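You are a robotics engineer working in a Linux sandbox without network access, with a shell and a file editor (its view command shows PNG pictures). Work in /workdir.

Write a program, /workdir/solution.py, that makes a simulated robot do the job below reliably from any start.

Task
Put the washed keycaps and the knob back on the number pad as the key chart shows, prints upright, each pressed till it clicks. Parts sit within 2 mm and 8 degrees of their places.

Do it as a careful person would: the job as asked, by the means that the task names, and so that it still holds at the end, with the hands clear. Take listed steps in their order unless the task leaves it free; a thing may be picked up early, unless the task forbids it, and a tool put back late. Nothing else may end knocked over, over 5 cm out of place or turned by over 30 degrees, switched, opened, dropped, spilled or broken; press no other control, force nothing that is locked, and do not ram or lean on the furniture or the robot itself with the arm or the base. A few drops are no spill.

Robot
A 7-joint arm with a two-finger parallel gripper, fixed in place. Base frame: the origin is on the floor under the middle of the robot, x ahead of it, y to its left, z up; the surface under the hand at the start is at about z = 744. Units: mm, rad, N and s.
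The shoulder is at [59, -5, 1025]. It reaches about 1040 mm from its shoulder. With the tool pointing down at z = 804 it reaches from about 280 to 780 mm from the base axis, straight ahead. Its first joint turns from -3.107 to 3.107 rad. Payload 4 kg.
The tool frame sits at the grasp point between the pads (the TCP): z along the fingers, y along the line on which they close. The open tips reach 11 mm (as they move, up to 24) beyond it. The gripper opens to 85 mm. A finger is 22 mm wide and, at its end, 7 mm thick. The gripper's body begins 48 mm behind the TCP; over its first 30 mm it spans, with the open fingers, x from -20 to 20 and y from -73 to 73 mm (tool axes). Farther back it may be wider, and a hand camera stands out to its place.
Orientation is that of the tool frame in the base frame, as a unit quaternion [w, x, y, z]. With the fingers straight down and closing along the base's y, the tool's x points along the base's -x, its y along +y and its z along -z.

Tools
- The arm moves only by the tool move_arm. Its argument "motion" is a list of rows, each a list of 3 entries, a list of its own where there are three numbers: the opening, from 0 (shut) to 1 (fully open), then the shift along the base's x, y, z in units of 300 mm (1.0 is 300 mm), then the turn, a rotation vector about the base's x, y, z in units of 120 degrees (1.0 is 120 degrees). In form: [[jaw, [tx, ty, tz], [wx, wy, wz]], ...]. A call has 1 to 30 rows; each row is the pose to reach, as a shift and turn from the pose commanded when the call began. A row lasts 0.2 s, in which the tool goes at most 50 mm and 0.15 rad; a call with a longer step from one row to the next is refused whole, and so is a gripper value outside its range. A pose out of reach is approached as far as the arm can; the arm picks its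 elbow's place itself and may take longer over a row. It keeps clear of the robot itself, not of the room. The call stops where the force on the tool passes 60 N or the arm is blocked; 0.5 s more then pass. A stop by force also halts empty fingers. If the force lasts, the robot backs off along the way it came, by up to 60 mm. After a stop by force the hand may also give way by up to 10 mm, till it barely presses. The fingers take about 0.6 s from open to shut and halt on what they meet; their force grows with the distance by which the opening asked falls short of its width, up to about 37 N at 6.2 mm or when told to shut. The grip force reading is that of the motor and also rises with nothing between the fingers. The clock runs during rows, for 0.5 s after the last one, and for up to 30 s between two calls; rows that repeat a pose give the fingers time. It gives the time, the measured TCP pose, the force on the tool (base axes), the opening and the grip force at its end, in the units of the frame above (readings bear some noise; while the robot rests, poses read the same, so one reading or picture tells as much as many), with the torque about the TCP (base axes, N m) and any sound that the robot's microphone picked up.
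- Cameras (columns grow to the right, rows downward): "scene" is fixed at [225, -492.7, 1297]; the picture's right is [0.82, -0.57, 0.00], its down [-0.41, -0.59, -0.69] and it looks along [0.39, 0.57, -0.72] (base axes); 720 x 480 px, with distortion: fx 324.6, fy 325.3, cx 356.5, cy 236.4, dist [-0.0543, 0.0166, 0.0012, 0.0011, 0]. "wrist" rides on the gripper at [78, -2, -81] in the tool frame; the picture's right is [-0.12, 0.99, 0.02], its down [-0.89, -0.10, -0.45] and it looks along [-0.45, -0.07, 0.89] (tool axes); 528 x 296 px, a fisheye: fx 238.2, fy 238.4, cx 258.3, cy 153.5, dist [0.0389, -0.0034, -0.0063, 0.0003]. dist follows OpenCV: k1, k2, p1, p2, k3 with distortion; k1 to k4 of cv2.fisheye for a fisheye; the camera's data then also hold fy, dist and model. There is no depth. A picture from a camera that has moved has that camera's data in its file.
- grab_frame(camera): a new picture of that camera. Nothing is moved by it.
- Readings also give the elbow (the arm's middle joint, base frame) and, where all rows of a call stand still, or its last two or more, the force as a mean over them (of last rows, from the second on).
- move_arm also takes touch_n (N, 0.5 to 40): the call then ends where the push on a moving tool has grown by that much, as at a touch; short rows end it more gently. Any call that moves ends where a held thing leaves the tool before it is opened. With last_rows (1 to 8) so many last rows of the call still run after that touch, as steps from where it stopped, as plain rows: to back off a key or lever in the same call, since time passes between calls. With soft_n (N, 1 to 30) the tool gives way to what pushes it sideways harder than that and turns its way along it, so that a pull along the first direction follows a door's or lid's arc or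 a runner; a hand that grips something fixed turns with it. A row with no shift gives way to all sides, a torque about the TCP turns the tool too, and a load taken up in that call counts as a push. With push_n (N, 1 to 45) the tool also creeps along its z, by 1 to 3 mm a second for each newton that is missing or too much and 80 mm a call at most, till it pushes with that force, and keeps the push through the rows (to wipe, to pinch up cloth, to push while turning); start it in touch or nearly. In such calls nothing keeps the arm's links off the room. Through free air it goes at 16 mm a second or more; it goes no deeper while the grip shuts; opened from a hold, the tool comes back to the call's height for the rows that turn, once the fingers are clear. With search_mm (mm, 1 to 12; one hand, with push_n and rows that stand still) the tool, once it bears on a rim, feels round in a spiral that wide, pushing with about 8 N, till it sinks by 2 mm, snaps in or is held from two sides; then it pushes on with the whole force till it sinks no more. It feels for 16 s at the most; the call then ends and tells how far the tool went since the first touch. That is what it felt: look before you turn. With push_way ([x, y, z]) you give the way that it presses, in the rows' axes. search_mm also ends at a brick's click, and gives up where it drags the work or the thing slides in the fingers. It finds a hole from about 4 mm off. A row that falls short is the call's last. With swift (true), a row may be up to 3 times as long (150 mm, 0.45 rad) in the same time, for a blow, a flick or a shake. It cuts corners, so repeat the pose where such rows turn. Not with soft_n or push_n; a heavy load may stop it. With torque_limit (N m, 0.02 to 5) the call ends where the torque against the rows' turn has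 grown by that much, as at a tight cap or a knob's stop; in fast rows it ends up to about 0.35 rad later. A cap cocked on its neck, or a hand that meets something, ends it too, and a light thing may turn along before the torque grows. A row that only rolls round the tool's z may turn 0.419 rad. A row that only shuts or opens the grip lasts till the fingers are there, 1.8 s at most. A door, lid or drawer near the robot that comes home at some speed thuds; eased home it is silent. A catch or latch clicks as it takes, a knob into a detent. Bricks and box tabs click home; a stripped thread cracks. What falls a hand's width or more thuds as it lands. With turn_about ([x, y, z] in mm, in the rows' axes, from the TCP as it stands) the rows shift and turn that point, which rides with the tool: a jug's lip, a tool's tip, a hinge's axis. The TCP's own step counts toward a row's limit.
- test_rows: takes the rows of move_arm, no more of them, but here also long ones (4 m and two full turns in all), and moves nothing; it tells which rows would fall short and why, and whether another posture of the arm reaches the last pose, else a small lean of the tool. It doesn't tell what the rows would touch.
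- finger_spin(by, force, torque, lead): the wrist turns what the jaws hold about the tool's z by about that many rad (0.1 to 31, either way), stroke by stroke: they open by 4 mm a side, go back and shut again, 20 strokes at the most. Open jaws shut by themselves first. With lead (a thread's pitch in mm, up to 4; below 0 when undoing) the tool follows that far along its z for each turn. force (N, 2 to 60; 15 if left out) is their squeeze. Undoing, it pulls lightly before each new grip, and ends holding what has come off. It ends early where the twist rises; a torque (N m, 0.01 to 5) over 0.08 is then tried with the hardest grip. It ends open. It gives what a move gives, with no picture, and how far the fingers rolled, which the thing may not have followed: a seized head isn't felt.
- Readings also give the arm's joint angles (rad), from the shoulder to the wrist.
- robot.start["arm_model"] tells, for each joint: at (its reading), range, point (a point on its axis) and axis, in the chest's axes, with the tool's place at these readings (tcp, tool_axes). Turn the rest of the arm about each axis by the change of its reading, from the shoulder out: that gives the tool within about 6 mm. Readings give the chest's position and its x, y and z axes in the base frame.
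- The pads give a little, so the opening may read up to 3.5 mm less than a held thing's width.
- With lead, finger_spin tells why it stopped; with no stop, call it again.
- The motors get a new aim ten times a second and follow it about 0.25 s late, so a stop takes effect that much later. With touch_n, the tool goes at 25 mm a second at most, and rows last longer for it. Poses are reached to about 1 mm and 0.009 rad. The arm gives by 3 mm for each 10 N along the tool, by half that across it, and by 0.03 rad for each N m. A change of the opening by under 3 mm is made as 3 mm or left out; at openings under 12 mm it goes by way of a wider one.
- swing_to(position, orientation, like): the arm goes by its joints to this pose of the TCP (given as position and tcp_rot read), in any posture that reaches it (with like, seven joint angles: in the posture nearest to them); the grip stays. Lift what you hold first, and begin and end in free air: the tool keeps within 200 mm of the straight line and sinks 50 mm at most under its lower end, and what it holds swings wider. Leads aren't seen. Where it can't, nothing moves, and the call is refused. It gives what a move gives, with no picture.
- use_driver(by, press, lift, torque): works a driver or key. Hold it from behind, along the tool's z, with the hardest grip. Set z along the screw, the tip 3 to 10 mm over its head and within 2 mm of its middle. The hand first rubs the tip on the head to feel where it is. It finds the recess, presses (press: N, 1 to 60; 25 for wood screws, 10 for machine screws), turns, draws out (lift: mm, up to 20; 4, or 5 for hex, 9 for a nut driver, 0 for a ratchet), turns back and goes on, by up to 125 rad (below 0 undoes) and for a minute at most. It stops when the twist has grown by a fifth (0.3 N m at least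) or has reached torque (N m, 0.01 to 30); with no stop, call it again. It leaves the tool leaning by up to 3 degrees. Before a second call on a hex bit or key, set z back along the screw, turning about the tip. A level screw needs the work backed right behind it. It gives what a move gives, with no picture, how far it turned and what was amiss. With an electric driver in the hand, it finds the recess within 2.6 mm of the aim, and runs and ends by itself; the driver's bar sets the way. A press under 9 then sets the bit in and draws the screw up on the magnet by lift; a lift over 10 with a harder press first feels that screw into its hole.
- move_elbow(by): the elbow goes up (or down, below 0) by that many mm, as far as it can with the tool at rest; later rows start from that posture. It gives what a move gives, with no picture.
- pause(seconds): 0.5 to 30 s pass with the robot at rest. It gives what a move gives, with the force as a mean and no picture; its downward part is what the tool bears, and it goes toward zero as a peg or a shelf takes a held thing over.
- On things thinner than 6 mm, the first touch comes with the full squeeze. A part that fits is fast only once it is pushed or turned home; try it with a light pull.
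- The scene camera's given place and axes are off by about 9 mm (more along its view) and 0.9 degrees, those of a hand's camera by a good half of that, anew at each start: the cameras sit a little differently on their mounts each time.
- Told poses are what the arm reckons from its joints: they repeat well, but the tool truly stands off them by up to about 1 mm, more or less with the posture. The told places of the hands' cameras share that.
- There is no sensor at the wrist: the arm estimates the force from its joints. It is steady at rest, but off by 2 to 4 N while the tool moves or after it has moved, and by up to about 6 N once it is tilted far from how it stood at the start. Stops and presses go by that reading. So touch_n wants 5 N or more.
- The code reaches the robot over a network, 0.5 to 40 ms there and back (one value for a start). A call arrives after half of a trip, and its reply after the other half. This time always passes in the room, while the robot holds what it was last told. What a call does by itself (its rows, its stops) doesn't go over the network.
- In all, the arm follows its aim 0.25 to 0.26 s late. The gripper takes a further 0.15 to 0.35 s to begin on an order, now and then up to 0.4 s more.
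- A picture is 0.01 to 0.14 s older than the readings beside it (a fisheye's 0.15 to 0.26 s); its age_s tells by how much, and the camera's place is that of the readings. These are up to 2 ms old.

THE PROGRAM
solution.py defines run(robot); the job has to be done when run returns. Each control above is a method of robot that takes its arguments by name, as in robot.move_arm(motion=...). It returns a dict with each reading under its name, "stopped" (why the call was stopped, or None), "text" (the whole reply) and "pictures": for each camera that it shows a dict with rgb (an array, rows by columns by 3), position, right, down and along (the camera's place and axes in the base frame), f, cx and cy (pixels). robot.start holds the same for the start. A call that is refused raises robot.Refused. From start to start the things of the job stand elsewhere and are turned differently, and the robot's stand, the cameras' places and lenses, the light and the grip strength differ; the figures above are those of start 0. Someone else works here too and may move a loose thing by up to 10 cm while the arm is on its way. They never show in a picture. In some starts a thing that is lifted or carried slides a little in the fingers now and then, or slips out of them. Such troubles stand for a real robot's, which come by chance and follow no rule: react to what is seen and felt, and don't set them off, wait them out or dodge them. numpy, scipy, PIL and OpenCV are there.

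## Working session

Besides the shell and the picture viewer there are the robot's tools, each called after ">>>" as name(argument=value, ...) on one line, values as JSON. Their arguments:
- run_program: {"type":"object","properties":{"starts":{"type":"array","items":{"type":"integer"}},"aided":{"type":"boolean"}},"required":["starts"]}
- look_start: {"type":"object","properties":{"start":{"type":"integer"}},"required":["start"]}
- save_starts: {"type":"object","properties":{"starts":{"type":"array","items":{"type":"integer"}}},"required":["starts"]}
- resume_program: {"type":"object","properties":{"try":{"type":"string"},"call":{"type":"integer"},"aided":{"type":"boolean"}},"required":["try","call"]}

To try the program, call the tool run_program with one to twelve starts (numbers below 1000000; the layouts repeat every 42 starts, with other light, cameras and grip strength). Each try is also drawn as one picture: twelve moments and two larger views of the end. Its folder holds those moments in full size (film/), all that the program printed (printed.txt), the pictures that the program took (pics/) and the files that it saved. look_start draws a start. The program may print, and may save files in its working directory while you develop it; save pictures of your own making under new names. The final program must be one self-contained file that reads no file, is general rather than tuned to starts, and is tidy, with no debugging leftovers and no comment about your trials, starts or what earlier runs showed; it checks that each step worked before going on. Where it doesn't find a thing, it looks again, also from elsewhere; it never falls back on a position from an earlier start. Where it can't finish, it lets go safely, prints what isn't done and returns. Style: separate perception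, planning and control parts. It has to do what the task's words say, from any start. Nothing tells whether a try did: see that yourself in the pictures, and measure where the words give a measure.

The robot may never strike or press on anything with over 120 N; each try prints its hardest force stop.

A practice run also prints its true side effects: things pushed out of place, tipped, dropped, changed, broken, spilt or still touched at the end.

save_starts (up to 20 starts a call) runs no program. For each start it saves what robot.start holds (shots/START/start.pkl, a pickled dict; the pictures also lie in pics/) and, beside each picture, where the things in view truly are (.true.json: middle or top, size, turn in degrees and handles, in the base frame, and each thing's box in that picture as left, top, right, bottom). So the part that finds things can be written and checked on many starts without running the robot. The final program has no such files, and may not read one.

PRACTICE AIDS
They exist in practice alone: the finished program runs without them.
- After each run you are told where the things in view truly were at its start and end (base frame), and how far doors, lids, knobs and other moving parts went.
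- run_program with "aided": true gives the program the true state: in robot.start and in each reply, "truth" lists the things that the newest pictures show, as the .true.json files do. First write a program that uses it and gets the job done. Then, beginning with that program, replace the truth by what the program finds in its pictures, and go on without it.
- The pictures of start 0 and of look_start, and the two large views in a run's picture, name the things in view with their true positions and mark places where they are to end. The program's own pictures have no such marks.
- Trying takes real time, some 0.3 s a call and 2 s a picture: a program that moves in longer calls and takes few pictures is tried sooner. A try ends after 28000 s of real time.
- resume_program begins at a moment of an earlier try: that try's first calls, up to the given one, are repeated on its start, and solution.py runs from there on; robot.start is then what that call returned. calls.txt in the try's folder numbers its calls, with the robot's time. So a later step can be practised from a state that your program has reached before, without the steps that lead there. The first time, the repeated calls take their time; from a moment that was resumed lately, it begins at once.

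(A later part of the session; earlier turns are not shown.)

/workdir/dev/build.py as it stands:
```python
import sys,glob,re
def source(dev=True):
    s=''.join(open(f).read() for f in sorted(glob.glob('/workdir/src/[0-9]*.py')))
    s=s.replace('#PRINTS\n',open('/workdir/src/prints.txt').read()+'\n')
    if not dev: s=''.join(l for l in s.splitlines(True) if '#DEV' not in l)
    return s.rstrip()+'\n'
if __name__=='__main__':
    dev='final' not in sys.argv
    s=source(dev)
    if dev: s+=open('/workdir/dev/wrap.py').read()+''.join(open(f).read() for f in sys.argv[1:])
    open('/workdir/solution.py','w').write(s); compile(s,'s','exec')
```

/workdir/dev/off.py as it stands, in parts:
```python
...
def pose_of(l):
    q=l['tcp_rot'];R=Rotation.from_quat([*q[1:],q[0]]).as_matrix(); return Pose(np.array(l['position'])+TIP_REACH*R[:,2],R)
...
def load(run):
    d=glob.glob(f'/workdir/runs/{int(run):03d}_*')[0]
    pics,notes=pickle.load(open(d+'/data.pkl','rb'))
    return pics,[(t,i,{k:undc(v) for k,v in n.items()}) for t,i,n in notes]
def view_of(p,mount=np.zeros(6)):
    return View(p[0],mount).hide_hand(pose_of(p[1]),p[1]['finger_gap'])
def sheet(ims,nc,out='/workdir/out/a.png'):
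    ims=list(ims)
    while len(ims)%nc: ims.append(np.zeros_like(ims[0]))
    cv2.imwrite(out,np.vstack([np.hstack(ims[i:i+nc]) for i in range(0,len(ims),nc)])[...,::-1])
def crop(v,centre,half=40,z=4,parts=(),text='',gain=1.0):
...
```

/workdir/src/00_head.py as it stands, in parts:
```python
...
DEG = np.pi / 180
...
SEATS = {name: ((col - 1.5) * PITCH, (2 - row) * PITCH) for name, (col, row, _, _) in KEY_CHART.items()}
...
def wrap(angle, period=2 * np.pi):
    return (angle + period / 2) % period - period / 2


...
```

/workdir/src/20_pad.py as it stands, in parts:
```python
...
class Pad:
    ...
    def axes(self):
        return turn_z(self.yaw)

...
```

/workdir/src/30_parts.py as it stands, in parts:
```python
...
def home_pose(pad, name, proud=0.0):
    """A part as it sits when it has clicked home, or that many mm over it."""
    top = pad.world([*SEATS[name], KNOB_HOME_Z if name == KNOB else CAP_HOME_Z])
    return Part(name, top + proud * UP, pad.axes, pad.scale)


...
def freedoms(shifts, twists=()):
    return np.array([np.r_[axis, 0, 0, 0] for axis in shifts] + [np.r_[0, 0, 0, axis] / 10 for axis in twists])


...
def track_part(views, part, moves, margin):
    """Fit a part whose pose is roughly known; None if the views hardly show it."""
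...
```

>>> run_program(starts=[0,1], aided=true)

```text
start 0: the program ran to its end; ended at 577 s after 448 calls; force stops 0; side effects: none; picture: runs/010_start0/film.png
truly, at the start (base frame, mm): keycap middle [710.0, -282.0, 755.0], turned -46.0 degrees; keycap middle [804.0, -301.0, 755.0], turned -101.0 degrees; keycap middle [640.0, -13.0, 755.0], turned 55.0 degrees; keycap middle [715.0, -180.0, 755.0], turned -122.0 degrees; long keycap middle [762.0, -177.0, 755.0], turned 113.0 degrees; long keycap middle [638.0, -170.0, 755.0], turned -121.0 degrees; wide keycap middle [730.0, -246.0, 755.0], turned 168.0 degrees; keycap middle [696.0, 75.0, 755.0], turned -76.0 degrees; keycap middle [774.0, -5.0, 755.0], turned -145.0 degrees; keycap middle [706.0, 129.0, 755.0], turned 36.0 degrees; keycap middle [797.0, -214.0, 755.0], turned 28.0 degrees; keycap middle [695.0, 28.0, 755.0], turned 90.0 degrees; keycap middle [784.0, 47.0, 755.0], turned -141.0 degrees; keycap middle [651.0, -306.0, 755.0], turned 180.0 degrees; keycap middle [599.0, 119.0, 755.0], turned -74.0 degrees; keycap middle [632.0, 86.0, 755.0], turned -41.0 degrees
truly, at the end (base frame, mm): keycap middle [734.0, -58.0, 775.0], turned -87.0 degrees; keycap middle [735.0, -76.0, 775.0], turned -86.0 degrees; keycap middle [736.0, -94.0, 775.0], turned -88.0 degrees; keycap middle [737.0, -112.0, 775.0], turned -86.0 degrees; long keycap middle [710.0, -113.0, 775.0], turned -87.0 degrees; long keycap middle [674.0, -116.0, 775.0], turned -86.0 degrees; wide keycap middle [662.0, -71.0, 775.0], turned -86.0 degrees; keycap middle [664.0, -98.0, 775.0], turned -86.0 degrees; keycap middle [680.0, -61.0, 775.0], turned -84.0 degrees; keycap middle [681.0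, -79.0, 775.0], turned -88.0 degrees; keycap middle [682.0, -97.0, 775.0], turned -91.0 degrees; keycap middle [698.0, -60.0, 775.0], turned -86.0 degrees; keycap middle [699.0, -78.0, 775.0], turned -87.0 degrees; keycap middle [700.0, -96.0, 775.0], turned -86.0 degrees; keycap middle [716.0, -59.0, 775.0], turned -85.0 degrees; keycap middle [717.0, -77.0, 775.0], turned -87.0 degrees
Not done: []

start 1: the program ran to its end; ended at 560 s after 449 calls; force stops 0; side effects: none; picture: runs/010_start1/film.png
truly, at the start (base frame, mm): keycap middle [546.0, -28.0, 744.0], turned 98.0 degrees; keycap middle [715.0, 232.0, 744.0], turned 64.0 degrees; keycap middle [645.0, 227.0, 744.0], turned -132.0 degrees; keycap middle [682.0, 195.0, 744.0], turned 94.0 degrees; long keycap middle [577.0, 31.0, 744.0], turned 12.0 degrees; long keycap middle [641.0, -58.0, 744.0], turned -163.0 degrees; wide keycap middle [709.0, -13.0, 744.0], turned -17.0 degrees; keycap middle [789.0, 246.0, 744.0], turned -101.0 degrees; keycap middle [658.0, 327.0, 744.0], turned 167.0 degrees; keycap middle [671.0, -143.0, 744.0], turned 24.0 degrees; keycap middle [711.0, 320.0, 744.0], turned 124.0 degrees; keycap middle [626.0, 278.0, 744.0], turned -144.0 degrees; keycap middle [614.0, -88.0, 744.0], turned 167.0 degrees; keycap middle [622.0, -12.0, 744.0], turned -58.0 degrees; keycap middle [541.0, -73.0, 744.0], turned 170.0 degrees; keycap middle [752.0, 175.0, 744.0], turned 41.0 degrees
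truly, at the end (base frame, mm): keycap middle [704.0, 119.0, 764.0], turned -102.0 degrees; keycap middle [699.0, 101.0, 764.0], turned -105.0 degrees; keycap middle [695.0, 83.0, 764.0], turned -105.0 degrees; keycap middle [690.0, 65.0, 764.0], turned -105.0 degrees; long keycap middle [663.0, 72.0, 764.0], turned -105.0 degrees; long keycap middle [627.0, 81.0, 766.0], turned -105.0 degrees; wide keycap middle [630.0, 129.0, 764.0], turned -105.0 degrees; keycap middle [623.0, 102.0, 764.0], turned -105.0 degrees; keycap middle [650.0, 133.0, 766.0], turned -105.0 degrees; keycap middle [645.0, 115.0, 764.0], turned -105.0 degrees; keycap middle [641.0, 97.0, 764.0], turned -105.0 degrees; keycap middle [668.0, 128.0, 764.0], turned -105.0 degrees; keycap middle [663.0, 111.0, 764.0], turned -105.0 degrees; keycap middle [659.0, 93.0, 764.0], turned -105.0 degrees; keycap middle [686.0, 124.0, 764.0], turned -105.0 degrees; keycap middle [681.0, 106.0, 764.0], turned -105.0 degrees
Not done: ['Enter', '1']
[47 63s p19] GONE Num
[250 310s p71] MISSET
[323 396s p91] MISSET
```

```bash
cd /workdir; for r in runs/010_start0 runs/010_start1; do grep -E "calib|survey|touch|cpu|MISS|STOP" $r/log.txt | cut -c1-330;  done; r=runs/010_start1; for k in inspect take held lower " set" press; do grep "$k" $r/log.txt | sed -E 's/^\[[^]]*p([0-9]+)\] +/\1 /; s/\[[-0-9.]+, [-0-9., ]+\]//' | cut -c1-170; done
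```

```text
[23 29s p10] calib 11 [699.8 -86.3 748.5] -86.23 0.9497 [-4.2  3.8 -7. ] [0.1 0.  0.1] res 1.01 0.74
[35 45s p16] survey 18 lacks [] 4:0.03/1.25 0:0.02/1.74 2:0.02/1.87 Num:0.02/1.19 .:0.02/1.33 -:0.02/1.29 6:0.05/0.90 x:0.03/1.24 9:0.04/1.05 +:0.03/1.45 knob:0.02/0.00 1:0.02/1.77 8:0.03/1.27 3:0.03/1.52 /:0.03/1.21 5:0.04/1.32 7:0.03/1.26 Enter:0.02/0.35
[37 52s p16] touch 1.470001171071317 [-2.9 -0.8 10.5]
[38 53s p16] calib 11 [699.7 -86.3 750. ] -86.23 0.9495 [-4.2  4.4 -8.3] [0.1 0.  0.1] res 1.03 0.74
[448 577s p115] cpu 17
[23 29s p10] calib 11 [661.1 102.1 739. ] -104.96 0.9754 [-4.  -4.3  4.8] [ 0.4  0.2 -0.5] res 1.26 0.79
[35 45s p16] survey 18 lacks [] /:0.01/1.86 Enter:0.01/0.70 6:0.03/1.37 -:0.02/1.12 5:0.03/1.50 x:0.01/1.84 2:0.02/1.97 Num:0.02/0.91 .:0.01/1.54 7:0.02/1.58 8:0.03/1.51 knob:0.09/0.00 +:0.01/1.36 0:0.02/1.70 9:0.03/1.41 3:0.02/1.74 4:0.03/1.36 1:0.02/1.60
[37 51s p16] touch 0.8463803199257427 [-3.7 -0.5 11.7]
[38 52s p16] calib 11 [661.  102.1 739.8] -104.96 0.9752 [-3.9 -4.   4.1] [ 0.4  0.2 -0.5] res 1.32 0.78
[250 310s p71] MISSET
[323 396s p91] MISSET
[412 510s p116] survey 1 lacks ['Enter', '1'] Num:0.03/0.98
[446 553s p127] survey 0 lacks ['Enter', '1'] 
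[449 560s p128] cpu 21
17 inspect Num Num m0.04 i0.88 T[0.7 1.2 1.2] 0 0 moved [-0.1  0.4 -0. ] [('Num', -180, 0.61), ('/', 90, 0.7)]
20 inspect / / m0.02 i1.81 T[0.5 0.7 1.2] 0 0 moved [ 0.5  1.1 -0. ] [('/', -180, 0.44), ('7', 1, 1.25)]
25 inspect x x m0.02 i1.90 T[0.6 0.3 1.2] -0 0 moved [-0.3  0.4 -0. ] [('x', -88, 1.21), ('x', 90, 1.22)]
30 inspect - - m0.02 i1.65 T[-0.2  1.1  1.2] -1 0 moved [-0.4  0.8 -0. ] [('3', 90, 1.45), ('4', 90, 1.45)]
35 inspect 4 4 m0.03 i1.46 T[0.  0.5 1.2] 1 0 moved [-0.7  1.  -0. ] [('-', -90, 1.16), ('5', -180, 1.21)]
40 inspect 5 5 m0.03 i1.72 T[0.8 0.8 1.2] 0 0 moved [ 0.3  0.2 -0. ] [('8', 0, 0.81), ('3', 0, 1.08)]
45 inspect 6 6 m0.03 i1.64 T[0.4 1.  1.2] 1 0 moved [ 0.3  0.2 -0. ] [('8', 0, 0.89), ('9', 0, 1.06)]
50 inspect 0 0 m0.02 i1.71 T[-0.1  0.7  1.2] 0 0 moved [ 0.  -0.5 -0. ] [('0', 179, 0.35), ('Enter', -90, 1.62)]
55 inspect . . m0.01 i1.53 T[0.5 0.6 1.2] -0 0 moved [ 0.2  1.2 -0. ] [('1', 180, 1.38), ('/', -180, 1.38)]
57 inspect . . m0.01 i2.06 T[0.7 1.1 1.2] 0 0 moved [0.5 0.5 0. ] [('1', 180, 1.84), ('1', 0, 1.87)]
62 inspect + + m0.02 i1.76 T[0.8 0.6 1.2] -0 0 moved [ 0.3 -0.1 -0. ] [('+', -180, 1.54), ('Enter', -180, 1.6)]
67 inspect Enter Enter m0.02 i0.60 T[0.6 0.4 1.2] 0 0 moved [ 0.1 -0.2 -0. ] [('Enter', -180, 0.21), ('+', -180, 0.51)]
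72 inspect 7 7 m0.02 i1.96 T[0.2 0.7 1.2] 0 0 moved [-0.3 -0.2 -0. ] [('2', 1, 1.44), ('/', 179, 1.51)]
77 inspect 8 8 m0.02 i1.96 T[0.1 1.  1.2] 0 0 moved [-0.5 -0.4 -0. ] [('8', 180, 0.9), ('3', 0, 0.95)]
82 inspect 9 9 m0.03 i1.78 moved [ 0.7  0.4 -0. ] [('6', 0, 1.13), ('8', 0, 1.23)]
87 inspect 1 1 m0.02 i1.80 T[0.6 0.2 1.2] 0 0 moved [-0.5  0.8 -0. ] [('1', -180, 1.25), ('/', 1, 1.3)]
92 inspect 2 2 m0.02 i2.01 T[-0.   1.4  1.2] -0 0 moved [-0.2  0.1 -0. ] [('2', -180, 1.34), ('3', 0, 1.37)]
97 inspect 3 3 m0.02 i1.99 T[0.3 0.3 1.2] -0 0 moved [-0.5  1.  -0. ] [('8', 0, 1.02), ('2', 0, 1.27)]
99 inspect 3 3 m0.02 i1.81 T[-0.6  1.2  1.2] -0 0 moved [-0.1  0.2  0. ] [('8', 0, 0.92), ('2', 0, 1.16)]
104 inspect knob knob m0.01 i0.00 moved [-2.2 -0.8 -0. ] [('8', 100, 2.19), ('4', 100, 2.19)]
106 inspect knob knob m0.02 i0.00 moved [ 0.6 -0.   0. ] [('6', 85, 1.81), ('5', 85, 1.81)]
117 inspect Num Num m0.04 i0.88 T[-0.1  1.1  1.2] 1 0 moved [-0.3  0.2  0. ] [('Num', -180, 0.62), ('/', 90, 0.7)]
18 take 180 0 roll -78 Num m0.06 i0.66 [ 0.2 -1.1  5.6] 
21 take 180 0 roll -135 / m0.03 i1.41 T[0.4 0.9 0.3] 0 0 [-0.1  0.2 -0.9] 
26 take 180 0 roll 27 x m0.03 i1.30 T[0.3 0.4 0.1] -0 0 [-0.3  0.  -1.1] 
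31 take 0 0 roll 76 - m0.02 i1.29 T[-0.2  1.3  2.3] -0 0 [0.  0.2 1.1] 
36 take 90 0 roll -80 4 m0.04 i1.37 T[0.1 0.3 2.2] 1 0 [ 0.1 -0.2  1. ] 
41 take 180 0 roll -4 5 m0.05 i1.00 T[0.9 0.4 1.9] 0 0 [ 0.1 -0.5  0.7] 
46 take 180 0 roll 124 6 m0.05 i1.43 T[0.4 1.  1.3] 0 0 [-0.   0.   0.1] 
51 take 0 0 roll -15 0 m0.03 i1.26 T[-0.   1.   1.1] 0 0 [ 0.1  0.2 -0.1] 
56 take 90 12 roll -33 . m0.03 i1.01 T[0.6 0.4 2.1] -0 0 [ 0.1 -0.2  1. ] 
58 take 0 0 roll -124 . m0.02 i1.43 T[0.6 1.2 0.8] 1 0 [-0.1  0.1 -0.4] 
63 take 90 0 roll 98 + m0.05 i0.77 T[ 0.7  0.4 -0.4] -0 0 [-0.1 -0.2 -1.6] 
68 take 90 0 roll -67 Enter m0.04 i0.34 T[ 0.5  0.6 -0. ] -0 0 [-0.1  0.1 -1.2] 
73 take 180 0 roll -1 7 m0.02 i1.57 T[0.1 0.6 0.9] 0 0 [-0.1 -0.1 -0.2] 
78 take 0 0 roll 27 8 m0.03 i1.73 T[-0.   0.9  0.5] -0 0 [-0.1 -0.1 -0.7] 
83 take 90 0 roll -133 9 m0.05 i1.43 [ 0.2  0.2 -1.2] 
88 take 180 0 roll -42 1 m0.02 i1.69 T[0.7 0.3 1.8] 0 0 [0.1 0.  0.7] 
93 take 0 0 roll 37 2 m0.05 i1.08 T[0.  1.2 0.9] 0 0 [ 0.  -0.2 -0.3] 
98 take 270 4 roll 8 3 m0.02 i1.78 T[0.2 0.3 0.9] -0 0 [-0.1  0.  -0.3] 
100 take 180 0 roll -82 3 m0.04 i1.49 T[-0.7  1.2  0.9] -0 0 [-0.1  0.  -0.3] 
105 take 0 12 roll -21 knob m0.01 i0.00 [-0.6 -0.2 -3. ] 
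107 take 0 0 roll -15 knob m0.03 i0.00 [-0.1  0.1  0.1] 
118 take 180 0 roll -76 Num m0.05 i0.69 T[-0.2  1.1  0.6] 1 0 [-0.1  0.1 -0.5] 
23 held / m0.19 i0.12 T[0.  0.5 1.8] -2 0 [ 1.3 -0.   0. ] [-0.  -1.4  2.3] stems 11 [-0.1 -0.2] 15.6 roll 66
28 held x m0.15 i0.21 T[0.  0.6 0.9] 1 0 [ 0.3  0.2 -0. ] [-0.  -0.8 -1.6] stems 12 [0.5 0.4] 15.6 roll 67
33 held - m0.11 i0.11 T[0.4 0.1 1.1] 1 0 [-0.2  0.1  0. ] [-0.  -1.5 -0.6] stems 4 [0.4 0.3] 15.6 roll -110
38 held 4 m0.08 i0.71 T[0.4 0.8 1.7] 0 0 [ 0.3  0.1 -0. ] [ 0.  -0.2  0.8] stems 7 [0.5 0.4] 15.6 roll -27
43 held 5 m0.13 i0.45 T[0.7 1.3 0.9] 0 0 [ 0.  -0.1  0. ] [-0.  -0.6 -0.2] stems 5 [0.7 0.5] 15.6 roll 64
48 held 6 m0.13 i0.31 T[0.8 1.  0.8] -1 1 [ 0.2  0.2 -0. ] [ 0.  -1.3  1.3] stems 7 [0.7 0.4] 15.6 roll 66
53 held 0 m0.07 i0.32 T[-0.7 -0.9  2. ] -0 1 [0.2 0.3 0. ] [ 0.  11.7  0.2] stems 9 [-0.   0.3] 15.6 roll -118
60 held . m0.10 i0.04 T[0.2 0.6 1. ] 1 0 [ 0.7  0.3 -0. ] [-0.  -1.6 -1.1] stems 4 [-0.   0.2] 15.6 roll -115
65 held + m0.10 i0.08 T[ 0.4 -0.2  1.3] 3 0 [ 0.6  0.6 -0. ] [-0.   1.3 -3.3] stems 5 [-0.3 -0. ] 15.6 roll -22
70 held Enter m0.06 i0.09 T[0.3 0.1 0.9] 2 1 [0.3 0.2 0. ] [ 0.   0.8 -2.2] stems 7 [ 0.  -0.1] 15.6 roll -24
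75 held 7 m0.05 i0.85 T[0.1 0.7 1.4] 1 0 [ 0.4 -0.  -0. ] [ 0.  -0.5  0.2] stems 3 [-0. -0.] 15.6 roll 64
80 held 8 m0.11 i0.31 T[-0.2  0.4  1.7] 0 0 [ 0.5  0.1 -0. ] [-0.  -0.9 -0.1] stems 3 [ 0.1 -0.1] 15.6 roll -114
85 held 9 m0.09 i0.30 [0.6 0.2 0. ] [-0.  -1.2 -1.1] stems 1 [ 0.1 -0. ] 15.6 roll -23
90 held 1 m0.05 i0.67 T[ 0.3 -0.4  1.1] 1 1 [-1.   0.2  0. ] [ 0.  -0.2 -0.7] stems 2 [ 0.  -0.7] 15.6 roll 62
95 held 2 m0.12 i0.28 T[-0.2  1.1  0.9] 3 0 [-0.2  0.4 -0. ] [-0.  -3.6 -2.5] stems 2 [0.6 0.4] 15.6 roll -116
102 held 3 m0.09 i0.43 T[0.3 1.  1.6] -0 0 [ 1.   0.2 -0. ] [-0.  -0.3  0. ] stems 1 [-0.1  0.3] 15.1 roll 65
109 held knob m0.04 i0.00 [-0.3  0.7 -0. ] [  0.    2.8 -11.3] stems 0 0 19.6 roll -20
120 held Num m0.04 i0.18 T[0.5 1.1 0.8] -1 0 [0.5 0.1 0. ] [-0.   0.   1.1] stems 0 0 15.6 roll 65
23 lower [ 0.4 -0.   1. ] top over 0.0 [ 1.4 -0.8  3.8] 15.6
28 lower [0.3 0.3 0.5] top over -0.5 [1.4 1.5 2.5] 15.6
33 lower [ 0.2 -0.2  1. ] top over 0.0 [1.2 1.9 3.2] 15.6
38 lower [0.2 0.4 0.7] top over -0.3 [0.9 0.8 2.1] 15.6
43 lower [0.4 0.7 0.7] top over -0.3 [0.3 2.1 3.4] 15.6
48 lower [ 0.2 -0.1  1.1] top over 0.1 [-0.8 -1.4  3.5] 15.6
53 lower [ 0.2 -0.2  1. ] top over 0.0 [0.8 0.2 4.8] 15.6
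56 lower [0.4 0.2 1. ] top over -0.0 [ 0.9 -1.3  4.1] 16.3
60 lower [0.3 0.2 0.7] top over -0.3 [-1.5  0.3  3. ] 15.6
65 lower [0.4 0.1 0.4] top over 3.5 [0.7 1.6 1.8] 15.6
70 lower [0.4 0.2 0.6] top over 3.6 [0.3 0.3 1.3] 15.6
75 lower [0.4 0.1 0.4] top over 3.7 [1.7 1.7 4.4] 15.6
80 lower [0.2 0.1 0.4] top over 3.2 [0.9 1.2 2.1] 15.6
85 lower [0.2 0.3 0.3] top over 3.6 [0.7 1.2 3.7] 15.6
90 lower [ 0.4 -0.1  0.4] top over 3.3 [1.2 0.3 2.1] 15.6
95 lower [-0.   0.   0.4] top over 3.5 [0.8 1.8 2.5] 15.6
98 lower [-0.  -0.2  0.9] top over -0.1 [ 1.2 -1.9  4.9] 16.0
102 lower [0.4 0.3 0.4] top over 3.2 [0.2 3.2 2.7] 15.1
105 lower [0.8 0.2 0.7] top over -0.3 [ 2.  -0.2  3. ] 19.2
109 lower [-0.2  0.4  0.2] top over -0.8 [-0.6 -2.7  0.3] 19.6
120 lower [0.4 0.3 0.3] top over 3.4 [0.3 1.4 3.8] 15.6
24 set / m0.06 i0.74 T[-0.3  0.3  0.9] -1 0 [0.4 0.8] -0.6
29 set x m0.17 i0.38 T[0.2 1.  0.9] 1 0 [0.7 0.5] 0.7
34 set - m0.06 i0.91 T[0.2 0.8 0.9] 0 0 [0.4 0.3] 0.3
39 set 4 m0.07 i0.88 T[ 0.  -0.3  0.9] 0 0 [ 0.8 -0.2] -1.0
44 set 5 m0.15 i0.60 T[0.8 0.5 0.9] 1 0 [0.4 0.5] 0.6
49 set 6 m0.20 i0.55 T[-0.1  1.5  0.9] -0 0 [0.3 0.5] -0.3
54 set 0 m0.04 i1.71 T[-0.5  0.4  0.9] -0 0 [-0.5 -0.2] -0.1
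61 set . m0.04 i1.41 T[-0.4  0.4  0.9] 1 0 [-0.1 -0.3] 1.1
66 set + m0.12 i0.20 T[0.2 0.5 0.9] -1 0 [ 0.4 -0.3] -0.9
71 set Enter m0.12 i0.04 T[0.  0.6 0.9] 0 0 [ 0.1 -0.7] 0.2
76 set 7 m0.04 i1.26 T[0.1 0.5 0.9] -0 0 [-0.1  0.3] -0.2
81 set 8 m0.05 i1.51 T[0.4 0.3 0.9] 0 0 [0.  0.1] 0.4
86 set 9 m0.08 i0.82 [ 0.4 -0.2] 1.3
91 set 1 m0.23 i0.01 T[ 1.7  2.9 -1.1] -16 31 [-0.6 -1.9] -1.9
96 set 2 m0.05 i1.60 T[0.2 0.8 0.9] 1 0 [-0.3 -0.1] 0.7
103 set 3 m0.18 i0.49 T[0.1 1.2 0.9] 0 0 [0.4 0.4] 0.1
110 set knob m0.12 i0.00 [-0.3  0.5] -1.1
121 set Num m0.05 i0.81 T[0.8 0.9 0.9] 0 0 [0.7 0.5] 3.1
24 press -0.1 14.0 [ 2.   0.  15.5] [ 0.   0.1 -1.5] after -1.3 True
29 press -0.0 14.0 [ 1.5 -0.3 15.7] [ 0.3 -0.  -1.3] after -1.1 True
34 press -0.3 14.0 [ 1.4  1.2 16.3] [ 0.5 -0.1 -1.5] after -1.2 True
39 press -0.0 14.0 [ 1.3  0.4 14.2] [-0.3 -0.  -1.5] after -1.2 True
44 press 0.1 14.0 [ 2.5  1.7 13.3] [ 0.2  0.  -1.4] after -1.2 True
49 press -0.3 14.0 [ 1.8 -0.3 14.7] [ 0.4  0.3 -1.6] after -1.3 True
54 press 0.1 14.0 [ 2.7  1.6 16. ] [ 0.4  0.1 -1.3] after -1.1 True
61 press -0.2 14.0 [ 3.4  1.5 15.4] [ 0.2  0.2 -1.3] after -1.1 True
66 press -0.0 14.0 [ 2.8  3.  15.7] [ 0.1 -0.  -1.3] after -1.1 True
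76 press -0.1 14.0 [ 2.4 -0.3 14.9] [ 0.4  0.1 -1.5] after -1.3 True
81 press -0.1 14.0 [ 0.4  1.9 14.7] [ 0.4 -0.5 -1.7] after -1.4 True
86 press -0.1 14.0 [ 2.5  1.3 16.2] [ 0.6 -0.3 -1.5] after -1.3 True
96 press -0.0 14.0 [ 0.9 -0.1 14.5] [ 0.3  0.3 -1.6] after -1.4 True
103 press -0.3 14.0 [ 1.8  1.9 15.1] [ 0.2  0.2 -1.5] after -1.3 True
110 press 0.9 22.0 [ 1.4  0.2 22.3] [-0.3 -0.1 -0.7] after -0.3 True
121 press -0.2 14.0 [ 1.7 -0.8 16.6] [ 0.1  0.3 -1.3] after -1.0 True
```

```bash
cd /workdir && sed -i "s#d=glob.glob(f'/workdir/runs/{int(run):03d}_\*')\[0\]#r,s=(str(run).split(':')+['*'])[:2]; d=glob.glob(f'/workdir/runs/{int(r):03d}_start{s}')[0]#" dev/off.py && cat > dev/t9.py <<'EOF'
exec(open('/workdir/dev/off.py').read())
pics,notes=load(sys.argv[1])
ims=[]
for t,i,n in notes:
    if t in ('lifted','held','set'):
        v=view_of(pics[i],n['mount']); ims.append(crop(v,n['rough'].top,33,3,text=f"{t} {n['rough'].name} {i}",gain=1.3))
sheet(ims,9)
EOF
python3 dev/t9.py 10:1
```

```text
(no output)
```

View /workdir/out/a.png

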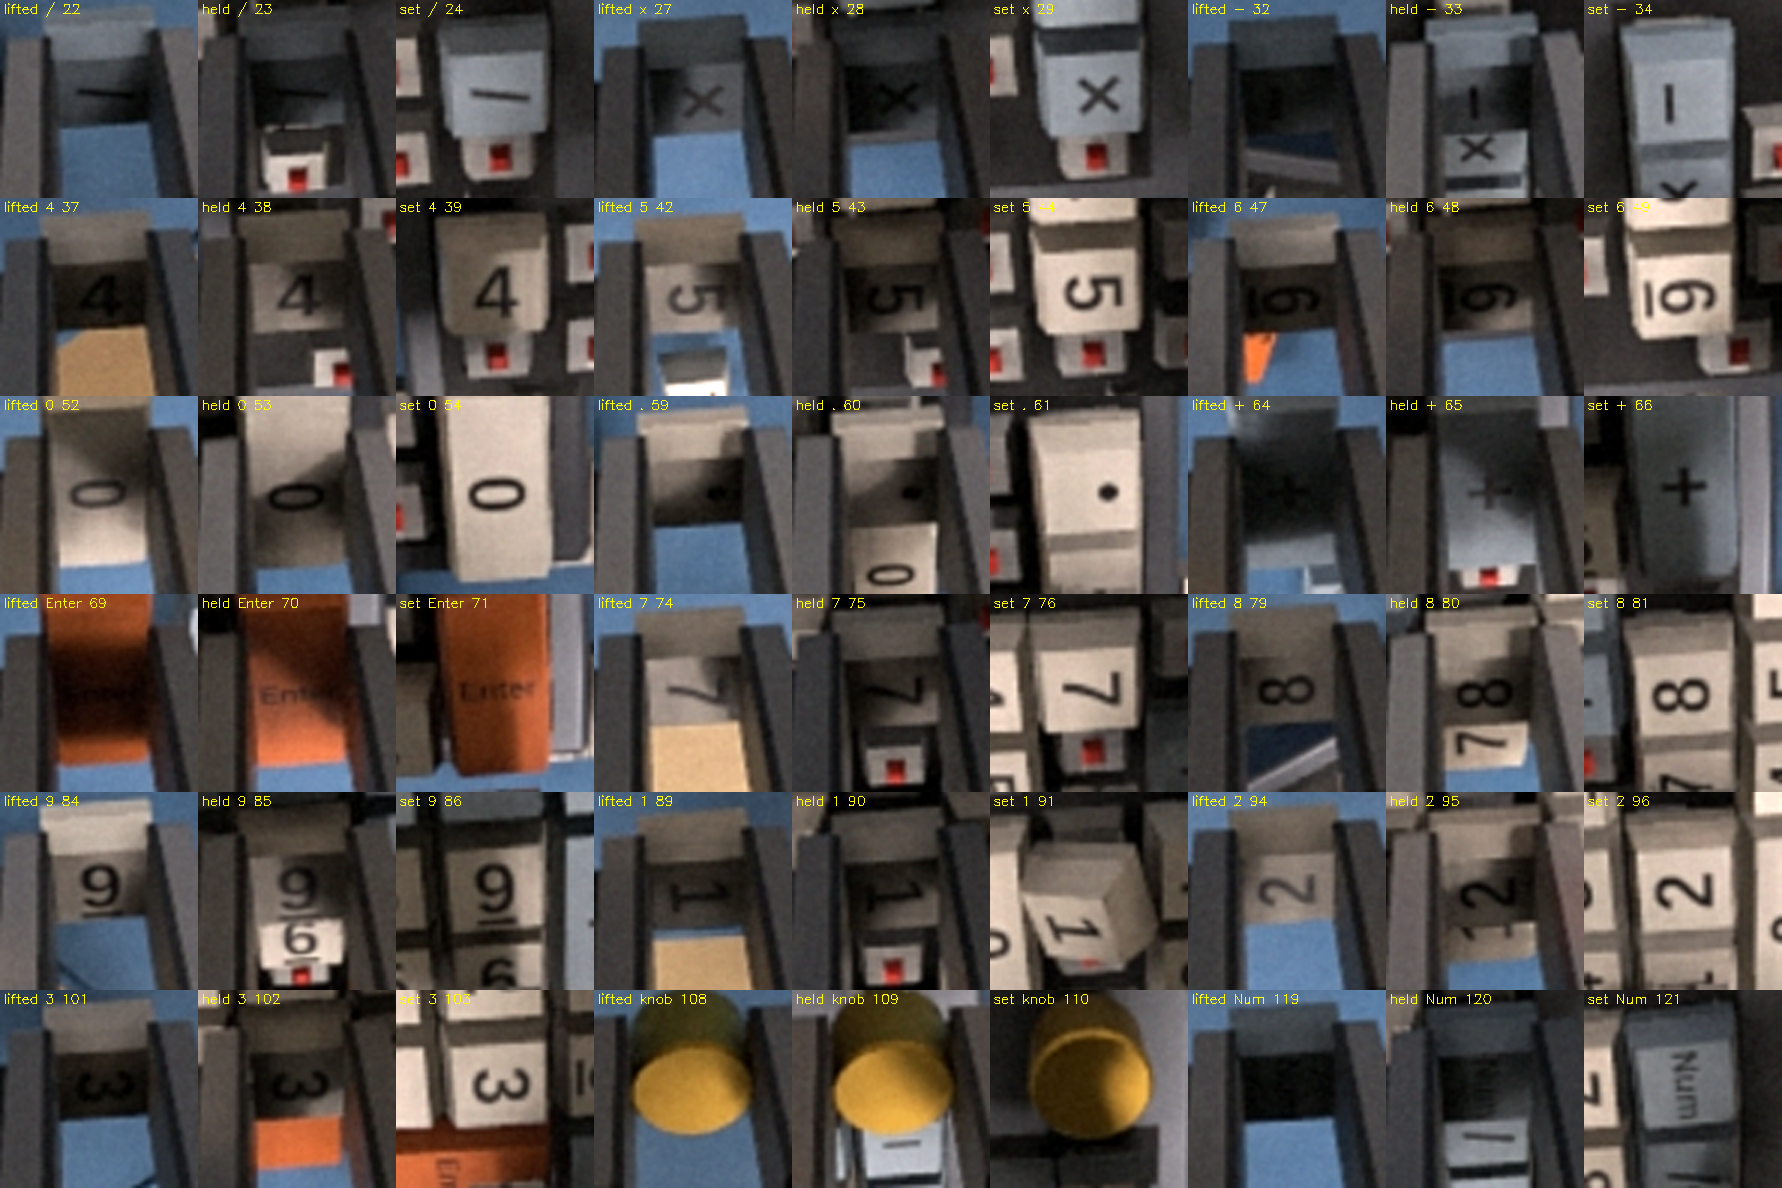

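```bash
cd /workdir && cat > dev/t10.py <<'EOF'
exec(open('/workdir/dev/off.py').read())
NAMES=['Num','/','x','-','+','Enter','0','.','1','2','3','4','5','6','7','8']
for run in sys.argv[1:]:
  pics,notes=load(run)
  fin=pics[-1][2]
  ok=[i for i,t in enumerate(fin) if t['tilt']<3]
  c=np.polyfit([complex(*SEATS[NAMES[i]]) for i in ok],[complex(*fin[i]['centre'][:2]) for i in ok],1)
  print('true pad',c[1],abs(c[0]),np.angle(c[0])/DEG,notes[-1][2]['pad'])
  for t,i,n in notes:
    if t in ('lifted','held'):
        r=n['rough']; v=view_of(pics[i],n['mount']); now=pose_of(pics[i][1])
        s=track_part([v],r,freedoms(now.axes.T[:2]),1.0)
        d=(s.top-r.top)@now.axes
        if t=='lifted': d0=d; m0=s.misfit; continue
        seat=home_pose(n['pad'],r.name)
        txt=''
        if r.name in NAMES and len(pics[i][2])==16:
            tr=pics[i][2][NAMES.index(r.name)]; z=np.polyval(c,complex(*SEATS[r.name]))
            txt=f"true off {((np.array(tr['centre'])-[z.real,z.imag,0])@now.axes)[:2]} z {tr['centre'][2]-fin[0]['centre'][2]}"
        print(f'{r.name:5s} lifted {d0[:2]} {m0:.2f} held {d[:2]} {s.misfit:.2f} told off {((r.top-seat.top)@now.axes)}',txt)
EOF
OMP_NUM_THREADS=1 python3 dev/t10.py 10:0 10:1;  grep -E " set| lower" runs/010_start0/log.txt | cut -c1-110 | tail -24
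```

```text
true pad (699.4705511811017-87.0069291338582j) 0.9475460060209404 -86.7331052505921 Pad(origin=array([699.73, -86.32, 749.99]), yaw=np.float64(-1.5050030753721753), scale=np.float64(0.9494821102178744))
Num   lifted [0.77 0.02] 0.02 held [ 1.11 -0.09] 0.12 told off [-0.45  0.4  -8.76] true off [ 0.23 -1.16] z 8.0
/     lifted [ 0.59 -0.16] 0.04 held [0.69 1.  ] 0.13 told off [-0.01  0.26 -8.96] true off [-1.35  0.99] z 9.0
x     lifted [ 0.05 -0.03] 0.08 held [0.35 0.12] 0.10 told off [ 0.41 -0.14 -7.96] true off [1.17 0.18] z 8.0
-     lifted [ 0.29 -0.23] 0.04 held [ 0.59 -0.27] 0.11 told off [ 0.61 -0.09 -8.96] true off [0.01 1.28] z 9.0
4     lifted [-0.05 -0.06] 0.07 held [-0.23 -0.1 ] 0.08 told off [-0.   -0.28 -7.66] true off [-0.11  2.28] z 8.0
5     lifted [ 0.62 -0.12] 0.09 held [ 0.63 -0.16] 0.14 told off [ 0.02 -0.45 -8.36] true off [-0.08  2.26] z 8.0
6     lifted [-0.27 -0.35] 0.09 held [ 0.16 -0.29] 0.11 told off [-0.14 -0.02 -8.76] true off [1.24 0.02] z 9.0
0     lifted [ 0.57 -0.02] 0.04 held [ 0.44 -0.43] 0.07 told off [ 0.67  0.1  -8.46] true off [-1.07 -0.54] z 8.0
.     lifted [ 0.5 -0.1] 0.02 held [ 0.35 -0.12] 0.11 told off [ 0.42  0.1  -8.26] true off [2.29 0.14] z 9.0
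+     lifted [ 0.3  -0.15] 0.05 held [-0.4   0.59] 0.10 told off [ 0.42  0.13 -8.26] true off [-0.11  2.04] z 8.0
Enter lifted [0.31 0.03] 0.05 held [ 0.63 -0.05] 0.07 told off [-0.55 -0.52 -8.16] true off [1.56 0.47] z 8.0
7     lifted [-0.07 -0.05] 0.04 held [-0.16 -0.  ] 0.08 told off [-0.06  0.2  -8.26] true off [-1.57  1.57] z 8.0
8     lifted [ 0.35 -0.24] 0.12 held [ 0.29 -0.17] 0.07 told off [ 0.64  0.56 -8.16] true off [2.59 0.16] z 9.0
9     lifted [ 0.09 -0.19] 0.05 held [-0.04  0.33] 0.10 told off [ 0.3  -0.29 -8.36] 
1     lifted [-0.06  0.  ] 0.09 held [ 0.04 -0.28] 0.09 told off [ 0.69 -0.09 -8.26] true off [-1.07 -1.05] z 8.0
2     lifted [ 0.3  -0.26] 0.02 held [ 0.48 -0.03] 0.05 told off [-0.44  0.6  -8.56] true off [-3.08 -0.69] z 9.0
3     lifted [0.72 0.17] 0.09 held [ 0.66 -0.07] 0.12 told off [-0.29 -0.36 -7.76] true off [ 0.03 -1.04] z 8.0
knob  lifted [-0.23  0.22] 0.02 held [-0.1   0.62] 0.12 told off [ -0.18  -0.1  -14.56] 
true pad (661.025826771653+101.46047244094478j) 0.9747357813675858 -104.51473432020144 Pad(origin=array([661.03, 102.06, 739.8 ]), yaw=np.float64(-1.831864874436933), scale=np.float64(0.9751976663901698))
/     lifted [ 1.65 -0.04] 0.03 held [ 1.35 -0.45] 0.18 told off [ 0.07  0.41 -8.12] true off [3.46 2.33] z 8.0
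x     lifted [-0.24  0.46] 0.04 held [0.21 0.32] 0.15 told off [ 0.01  0.25 -8.22] true off [0.22 2.55] z 9.0
-     lifted [ 0.04 -0.1 ] 0.02 held [-0.26  0.11] 0.11 told off [-0.09  0.33 -8.42] true off [-2.7   1.45] z 9.0
4     lifted [0.39 0.03] 0.02 held [0.26 0.11] 0.08 told off [ 0.01  0.04 -8.02] true off [0.51 3.47] z 8.0
5     lifted [-0.5   0.02] 0.08 held [ 0.04 -0.08] 0.13 told off [ 0.36  0.33 -8.22] true off [-0.24  1.94] z 9.0
6     lifted [-0.28  0.14] 0.03 held [0.15 0.15] 0.13 told off [-0.1   0.   -8.12] true off [-191.22  -72.46] z -20.0
0     lifted [0.46 0.13] 0.06 held [-0.17  0.38] 0.09 told off [ 0.35  0.   -8.22] true off [-0.32 -0.2 ] z 8.0
.     lifted [0.79 0.31] 0.06 held [0.62 0.1 ] 0.10 told off [-0.34  0.17 -8.32] true off [ 0.92 -0.45] z 9.0
+     lifted [ 0.38 -0.1 ] 0.09 held [0.19 0.68] 0.12 told off [ 0.13  0.16 -8.62] true off [0.21 1.7 ] z 9.0
Enter lifted [0.08 0.18] 0.05 held [ 0.43 -0.44] 0.06 told off [ 0.02 -0.01 -8.22] true off [1.93 3.91] z 9.0
7     lifted [ 0.09 -0.12] 0.05 held [ 0.37 -0.02] 0.05 told off [ 0.19 -0.18 -8.72] true off [ 3.33 -1.56] z 9.0
8     lifted [0.55 0.07] 0.04 held [0.45 0.08] 0.11 told off [-0.41  0.52 -8.02] true off [158.1  -77.24] z -20.0
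9     lifted [1.05 0.02] 0.04 held [0.58 0.15] 0.09 told off [-0.27 -0.16 -8.12] 
1     lifted [-0.99  0.27] 0.03 held [-0.95  0.22] 0.05 told off [-0.12  0.12 -8.42] true off [-0.08 -0.01] z 9.0
2     lifted [0.12 0.27] 0.06 held [-0.19  0.3 ] 0.13 told off [ 0.18 -0.57 -9.22] true off [-0.34 -2.8 ] z 10.0
3     lifted [0.85 0.22] 0.01 held [0.97 0.12] 0.09 told off [ 0.25  0.13 -8.92] true off [2.14 0.98] z 9.0
knob  lifted [-0.68  0.36] 0.04 held [-0.36  0.82] 0.04 told off [ -0.32   0.28 -14.57] 
Num   lifted [ 0.34 -0.03] 0.01 held [0.51 0.18] 0.04 told off [ 0.27  0.07 -8.12] true off [-0.1   0.07] z 9.0
[215 285s p59]   lower [ 0.4 -0.   0.9] top over -0.1 [-0.1 -1.4  2.6] 14.7
[220 289s p60]   set 0 m0.06 i1.25 T[-0.1  0.8  0.5] -1 0 [-0.5  0.5] -0.5
[237 310s p64]   lower [ 0.1 -0.3  0.4] top over -0.6 [-0.3 -0.7 -1.5] 15.1
[241 314s p65]   set . m0.13 i0.46 T[0.1 0.4 0.5] -1 0 [-0.1  0.1] -1.1
[254 335s p67]   lower [-0.2  0.1  0.7] top over -0.3 [-0.2 -0.4  0.8] 15.1
[268 357s p71]   lower [ 0.4 -0.7  0. ] top over 3.1 [-1.1 -0.7  0.9] 14.7
[272 360s p72]   set + m0.07 i0.68 T[-0.3  0.3  0.5] -1 0 [0.2 0.1] -0.7
[288 380s p76]   lower [-0.4  0.3  0.1] top over 3.3 [-1.1  0.7 -0.6] 15.1
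[292 383s p77]   set Enter m0.09 i0.22 T[0.2 0.7 0.5] -0 0 [-0.2 -0.2] -0.1
[308 404s p81]   lower [ 0.1 -0.3  0.2] top over 2.7 [-0.8  0.6  0.3] 14.7
[312 407s p82]   set 7 m0.08 i0.89 T[0.1 0.8 0.5] -0 0 [ 0.1 -0.2] -0.1
[328 427s p86]   lower [-0.2 -0.3  0.1] top over 3.5 [-0.6 -0.3 -0.9] 15.1
[332 430s p87]   set 8 m0.06 i1.08 T[0.1 0.3 0.5] 0 0 [-0.  -0.6] -0.3
[348 450s p91]   lower [-0.2  0.1  0.2] top over 3.2 [-0.5  0.2 -0.2] 15.1
[352 453s p92]   set 9 m0.08 i0.93 [ 0.  -0.2] -0.0
[368 473s p96]   lower [-0.  -0.5  0. ] top over 3.1 [ 0.1 -0.8  0.3] 15.1
[372 477s p97]   set 1 m0.05 i1.38 T[-0.5  1.   0.5] 0 0 [-0.4  0.4] 2.3
[388 498s p101]   lower [-0.1 -0.7  0.1] top over 3.0 [-0.2  0.1  1.4] 15.1
[392 502s p102]   set 2 m0.12 i0.68 T[-0.2  1.   0.5] 0 0 [-0.3  0.5] -1.6
[405 522s p104]   lower [0.6 0.3 1.1] top over 0.1 [0.1 0.2 1.7] 15.5
[418 537s p108]   lower [0.3 0.2 0.3] top over 3.1 [-1.1  0.1 -0.9] 14.7
[422 540s p109]   set 3 m0.07 i1.27 T[-0.2 -0.1  0.5] 1 0 [-0.5 -0.6] -5.0
[438 563s p113]   lower [-0.3  0.2  0.2] top over -0.8 [ 0.2 -0.  -0.8] 18.5
[442 567s p114]   set knob m0.13 i0.00 [-1.   0.3] 10.8
```

```bash
cd /workdir && python3 - <<'EOF'
s=open('dev/t10.py').read()
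s=s.replace("tr=pics[i][2][NAMES.index(r.name)];","tr=min(pics[i][2],key=lambda t:np.linalg.norm(t['centre']-r.middle));").replace("[z.real,z.imag,0]","[z.real,z.imag,tr['centre'][2]]").replace(" and len(pics[i][2])==16","").replace("{tr['centre'][2]-fin[0]['centre'][2]}","{tr['centre'][2]-fin[0]['centre'][2]} yaw {wrap(tr['yaw']*DEG-np.angle(c[0]))/DEG:.1f}")
s=s.replace("told off {((r.top-seat.top)@now.axes)}","told off {((r.top-seat.top)@now.axes)[:2]} sum {((r.top-seat.top)@now.axes+d0)[:2]}").replace(" {m0:.2f} held {d[:2]} {s.misfit:.2f}","")
open('dev/t10.py','w').write(s)
EOF
OMP_NUM_THREADS=1 python3 dev/t10.py 10:0 10:1
```

```text
true pad (699.4705511811017-87.0069291338582j) 0.9475460060209404 -86.7331052505921 Pad(origin=array([699.73, -86.32, 749.99]), yaw=np.float64(-1.5050030753721753), scale=np.float64(0.9494821102178744))
Num   lifted [0.77 0.02] told off [-0.45  0.4 ] sum [0.32 0.42] true off [-0.91 -0.09] z 8.0 yaw 0.7
/     lifted [ 0.59 -0.16] told off [-0.01  0.26] sum [0.58 0.1 ] true off [0.87 1.06] z 9.0 yaw 0.7
x     lifted [ 0.05 -0.03] told off [ 0.41 -0.14] sum [ 0.46 -0.16] true off [ 0.11 -0.97] z 8.0 yaw 0.7
-     lifted [ 0.29 -0.23] told off [ 0.61 -0.09] sum [ 0.91 -0.32] true off [ 0.08 -0.94] z 9.0 yaw 0.7
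4     lifted [-0.05 -0.06] told off [-0.   -0.28] sum [-0.06 -0.35] true off [-0.03  0.07] z 8.0 yaw 0.7
5     lifted [ 0.62 -0.12] told off [ 0.02 -0.45] sum [ 0.64 -0.57] true off [-0.01  0.04] z 8.0 yaw -0.3
6     lifted [-0.27 -0.35] told off [-0.14 -0.02] sum [-0.4  -0.36] true off [-0.98 -0.04] z 9.0 yaw -0.3
0     lifted [ 0.57 -0.02] told off [0.67 0.1 ] sum [1.24 0.08] true off [0.  0.6] z 8.0 yaw 0.7
.     lifted [ 0.5 -0.1] told off [0.42 0.1 ] sum [ 0.92 -0.  ] true off [0.07 0.06] z 9.0 yaw 0.7
+     lifted [ 0.3  -0.15] told off [0.42 0.13] sum [ 0.73 -0.02] true off [-0.06  0.47] z 8.0 yaw 0.7
Enter lifted [0.31 0.03] told off [-0.55 -0.52] sum [-0.24 -0.49] true off [-0.01  0.42] z 8.0 yaw -0.3
7     lifted [-0.07 -0.05] told off [-0.06  0.2 ] sum [-0.14  0.14] true off [0.05 0.06] z 8.0 yaw 0.7
8     lifted [ 0.35 -0.24] told off [0.64 0.56] sum [1.   0.32] true off [1.02 0.1 ] z 9.0 yaw 0.7
9     lifted [ 0.09 -0.19] told off [ 0.3  -0.29] sum [ 0.38 -0.48] 
1     lifted [-0.06  0.  ] told off [ 0.69 -0.09] sum [ 0.63 -0.09] true off [-0.    0.09] z 8.0 yaw -0.3
2     lifted [ 0.3  -0.26] told off [-0.44  0.6 ] sum [-0.14  0.34] true off [0.   0.98] z 9.0 yaw 0.7
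3     lifted [0.72 0.17] told off [-0.29 -0.36] sum [ 0.43 -0.19] true off [ 0.03 -1.04] z 8.0 yaw 0.7
knob  lifted [-0.23  0.22] told off [-0.18 -0.1 ] sum [-0.41  0.12] 
true pad (661.025826771653+101.46047244094478j) 0.9747357813675858 -104.51473432020144 Pad(origin=array([661.03, 102.06, 739.8 ]), yaw=np.float64(-1.831864874436933), scale=np.float64(0.9751976663901698))
/     lifted [ 1.65 -0.04] told off [0.07 0.41] sum [1.72 0.37] true off [1.01 0.45] z 8.0 yaw -0.5
x     lifted [-0.24  0.46] told off [0.01 0.25] sum [-0.23  0.7 ] true off [-0.07  0.38] z 9.0 yaw -0.5
-     lifted [ 0.04 -0.1 ] told off [-0.09  0.33] sum [-0.05  0.23] true off [-0.53  1.17] z 9.0 yaw -0.5
4     lifted [0.39 0.03] told off [0.01 0.04] sum [0.4  0.07] true off [0.1  0.41] z 8.0 yaw -1.5
5     lifted [-0.5   0.02] told off [0.36 0.33] sum [-0.14  0.34] true off [-0.52 -0.22] z 9.0 yaw -0.5
6     lifted [-0.28  0.14] told off [-0.1  0. ] sum [-0.38  0.15] true off [-0.64 -0.56] z 9.0 yaw -0.5
0     lifted [0.46 0.13] told off [0.35 0.  ] sum [0.81 0.13] true off [-0.32 -0.2 ] z 8.0 yaw -0.5
.     lifted [0.79 0.31] told off [-0.34  0.17] sum [0.44 0.47] true off [-0.02  0.78] z 9.0 yaw -0.5
+     lifted [ 0.38 -0.1 ] told off [0.13 0.16] sum [0.51 0.06] true off [0.01 0.17] z 9.0 yaw -0.5
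Enter lifted [0.08 0.18] told off [ 0.02 -0.01] sum [0.1  0.18] true off [-0.21 -0.48] z 9.0 yaw -0.5
7     lifted [ 0.09 -0.12] told off [ 0.19 -0.18] sum [ 0.28 -0.29] true off [ 0.23 -0.04] z 9.0 yaw -1.5
8     lifted [0.55 0.07] told off [-0.41  0.52] sum [0.14 0.59] true off [-0.12  0.37] z 8.0 yaw -0.5
9     lifted [1.05 0.02] told off [-0.27 -0.16] sum [ 0.78 -0.15] 
1     lifted [-0.99  0.27] told off [-0.12  0.12] sum [-1.1   0.39] true off [-0.08 -0.01] z 9.0 yaw -0.5
2     lifted [0.12 0.27] told off [ 0.18 -0.57] sum [ 0.3 -0.3] true off [-0.06 -0.63] z 10.0 yaw -0.5
3     lifted [0.85 0.22] told off [0.25 0.13] sum [1.1  0.35] true off [0.92 0.04] z 9.0 yaw -0.5
knob  lifted [-0.68  0.36] told off [-0.32  0.28] sum [-1.    0.64] 
Num   lifted [ 0.34 -0.03] told off [0.27 0.07] sum [0.61 0.04] true off [-0.1   0.07] z 9.0 yaw -0.5
```

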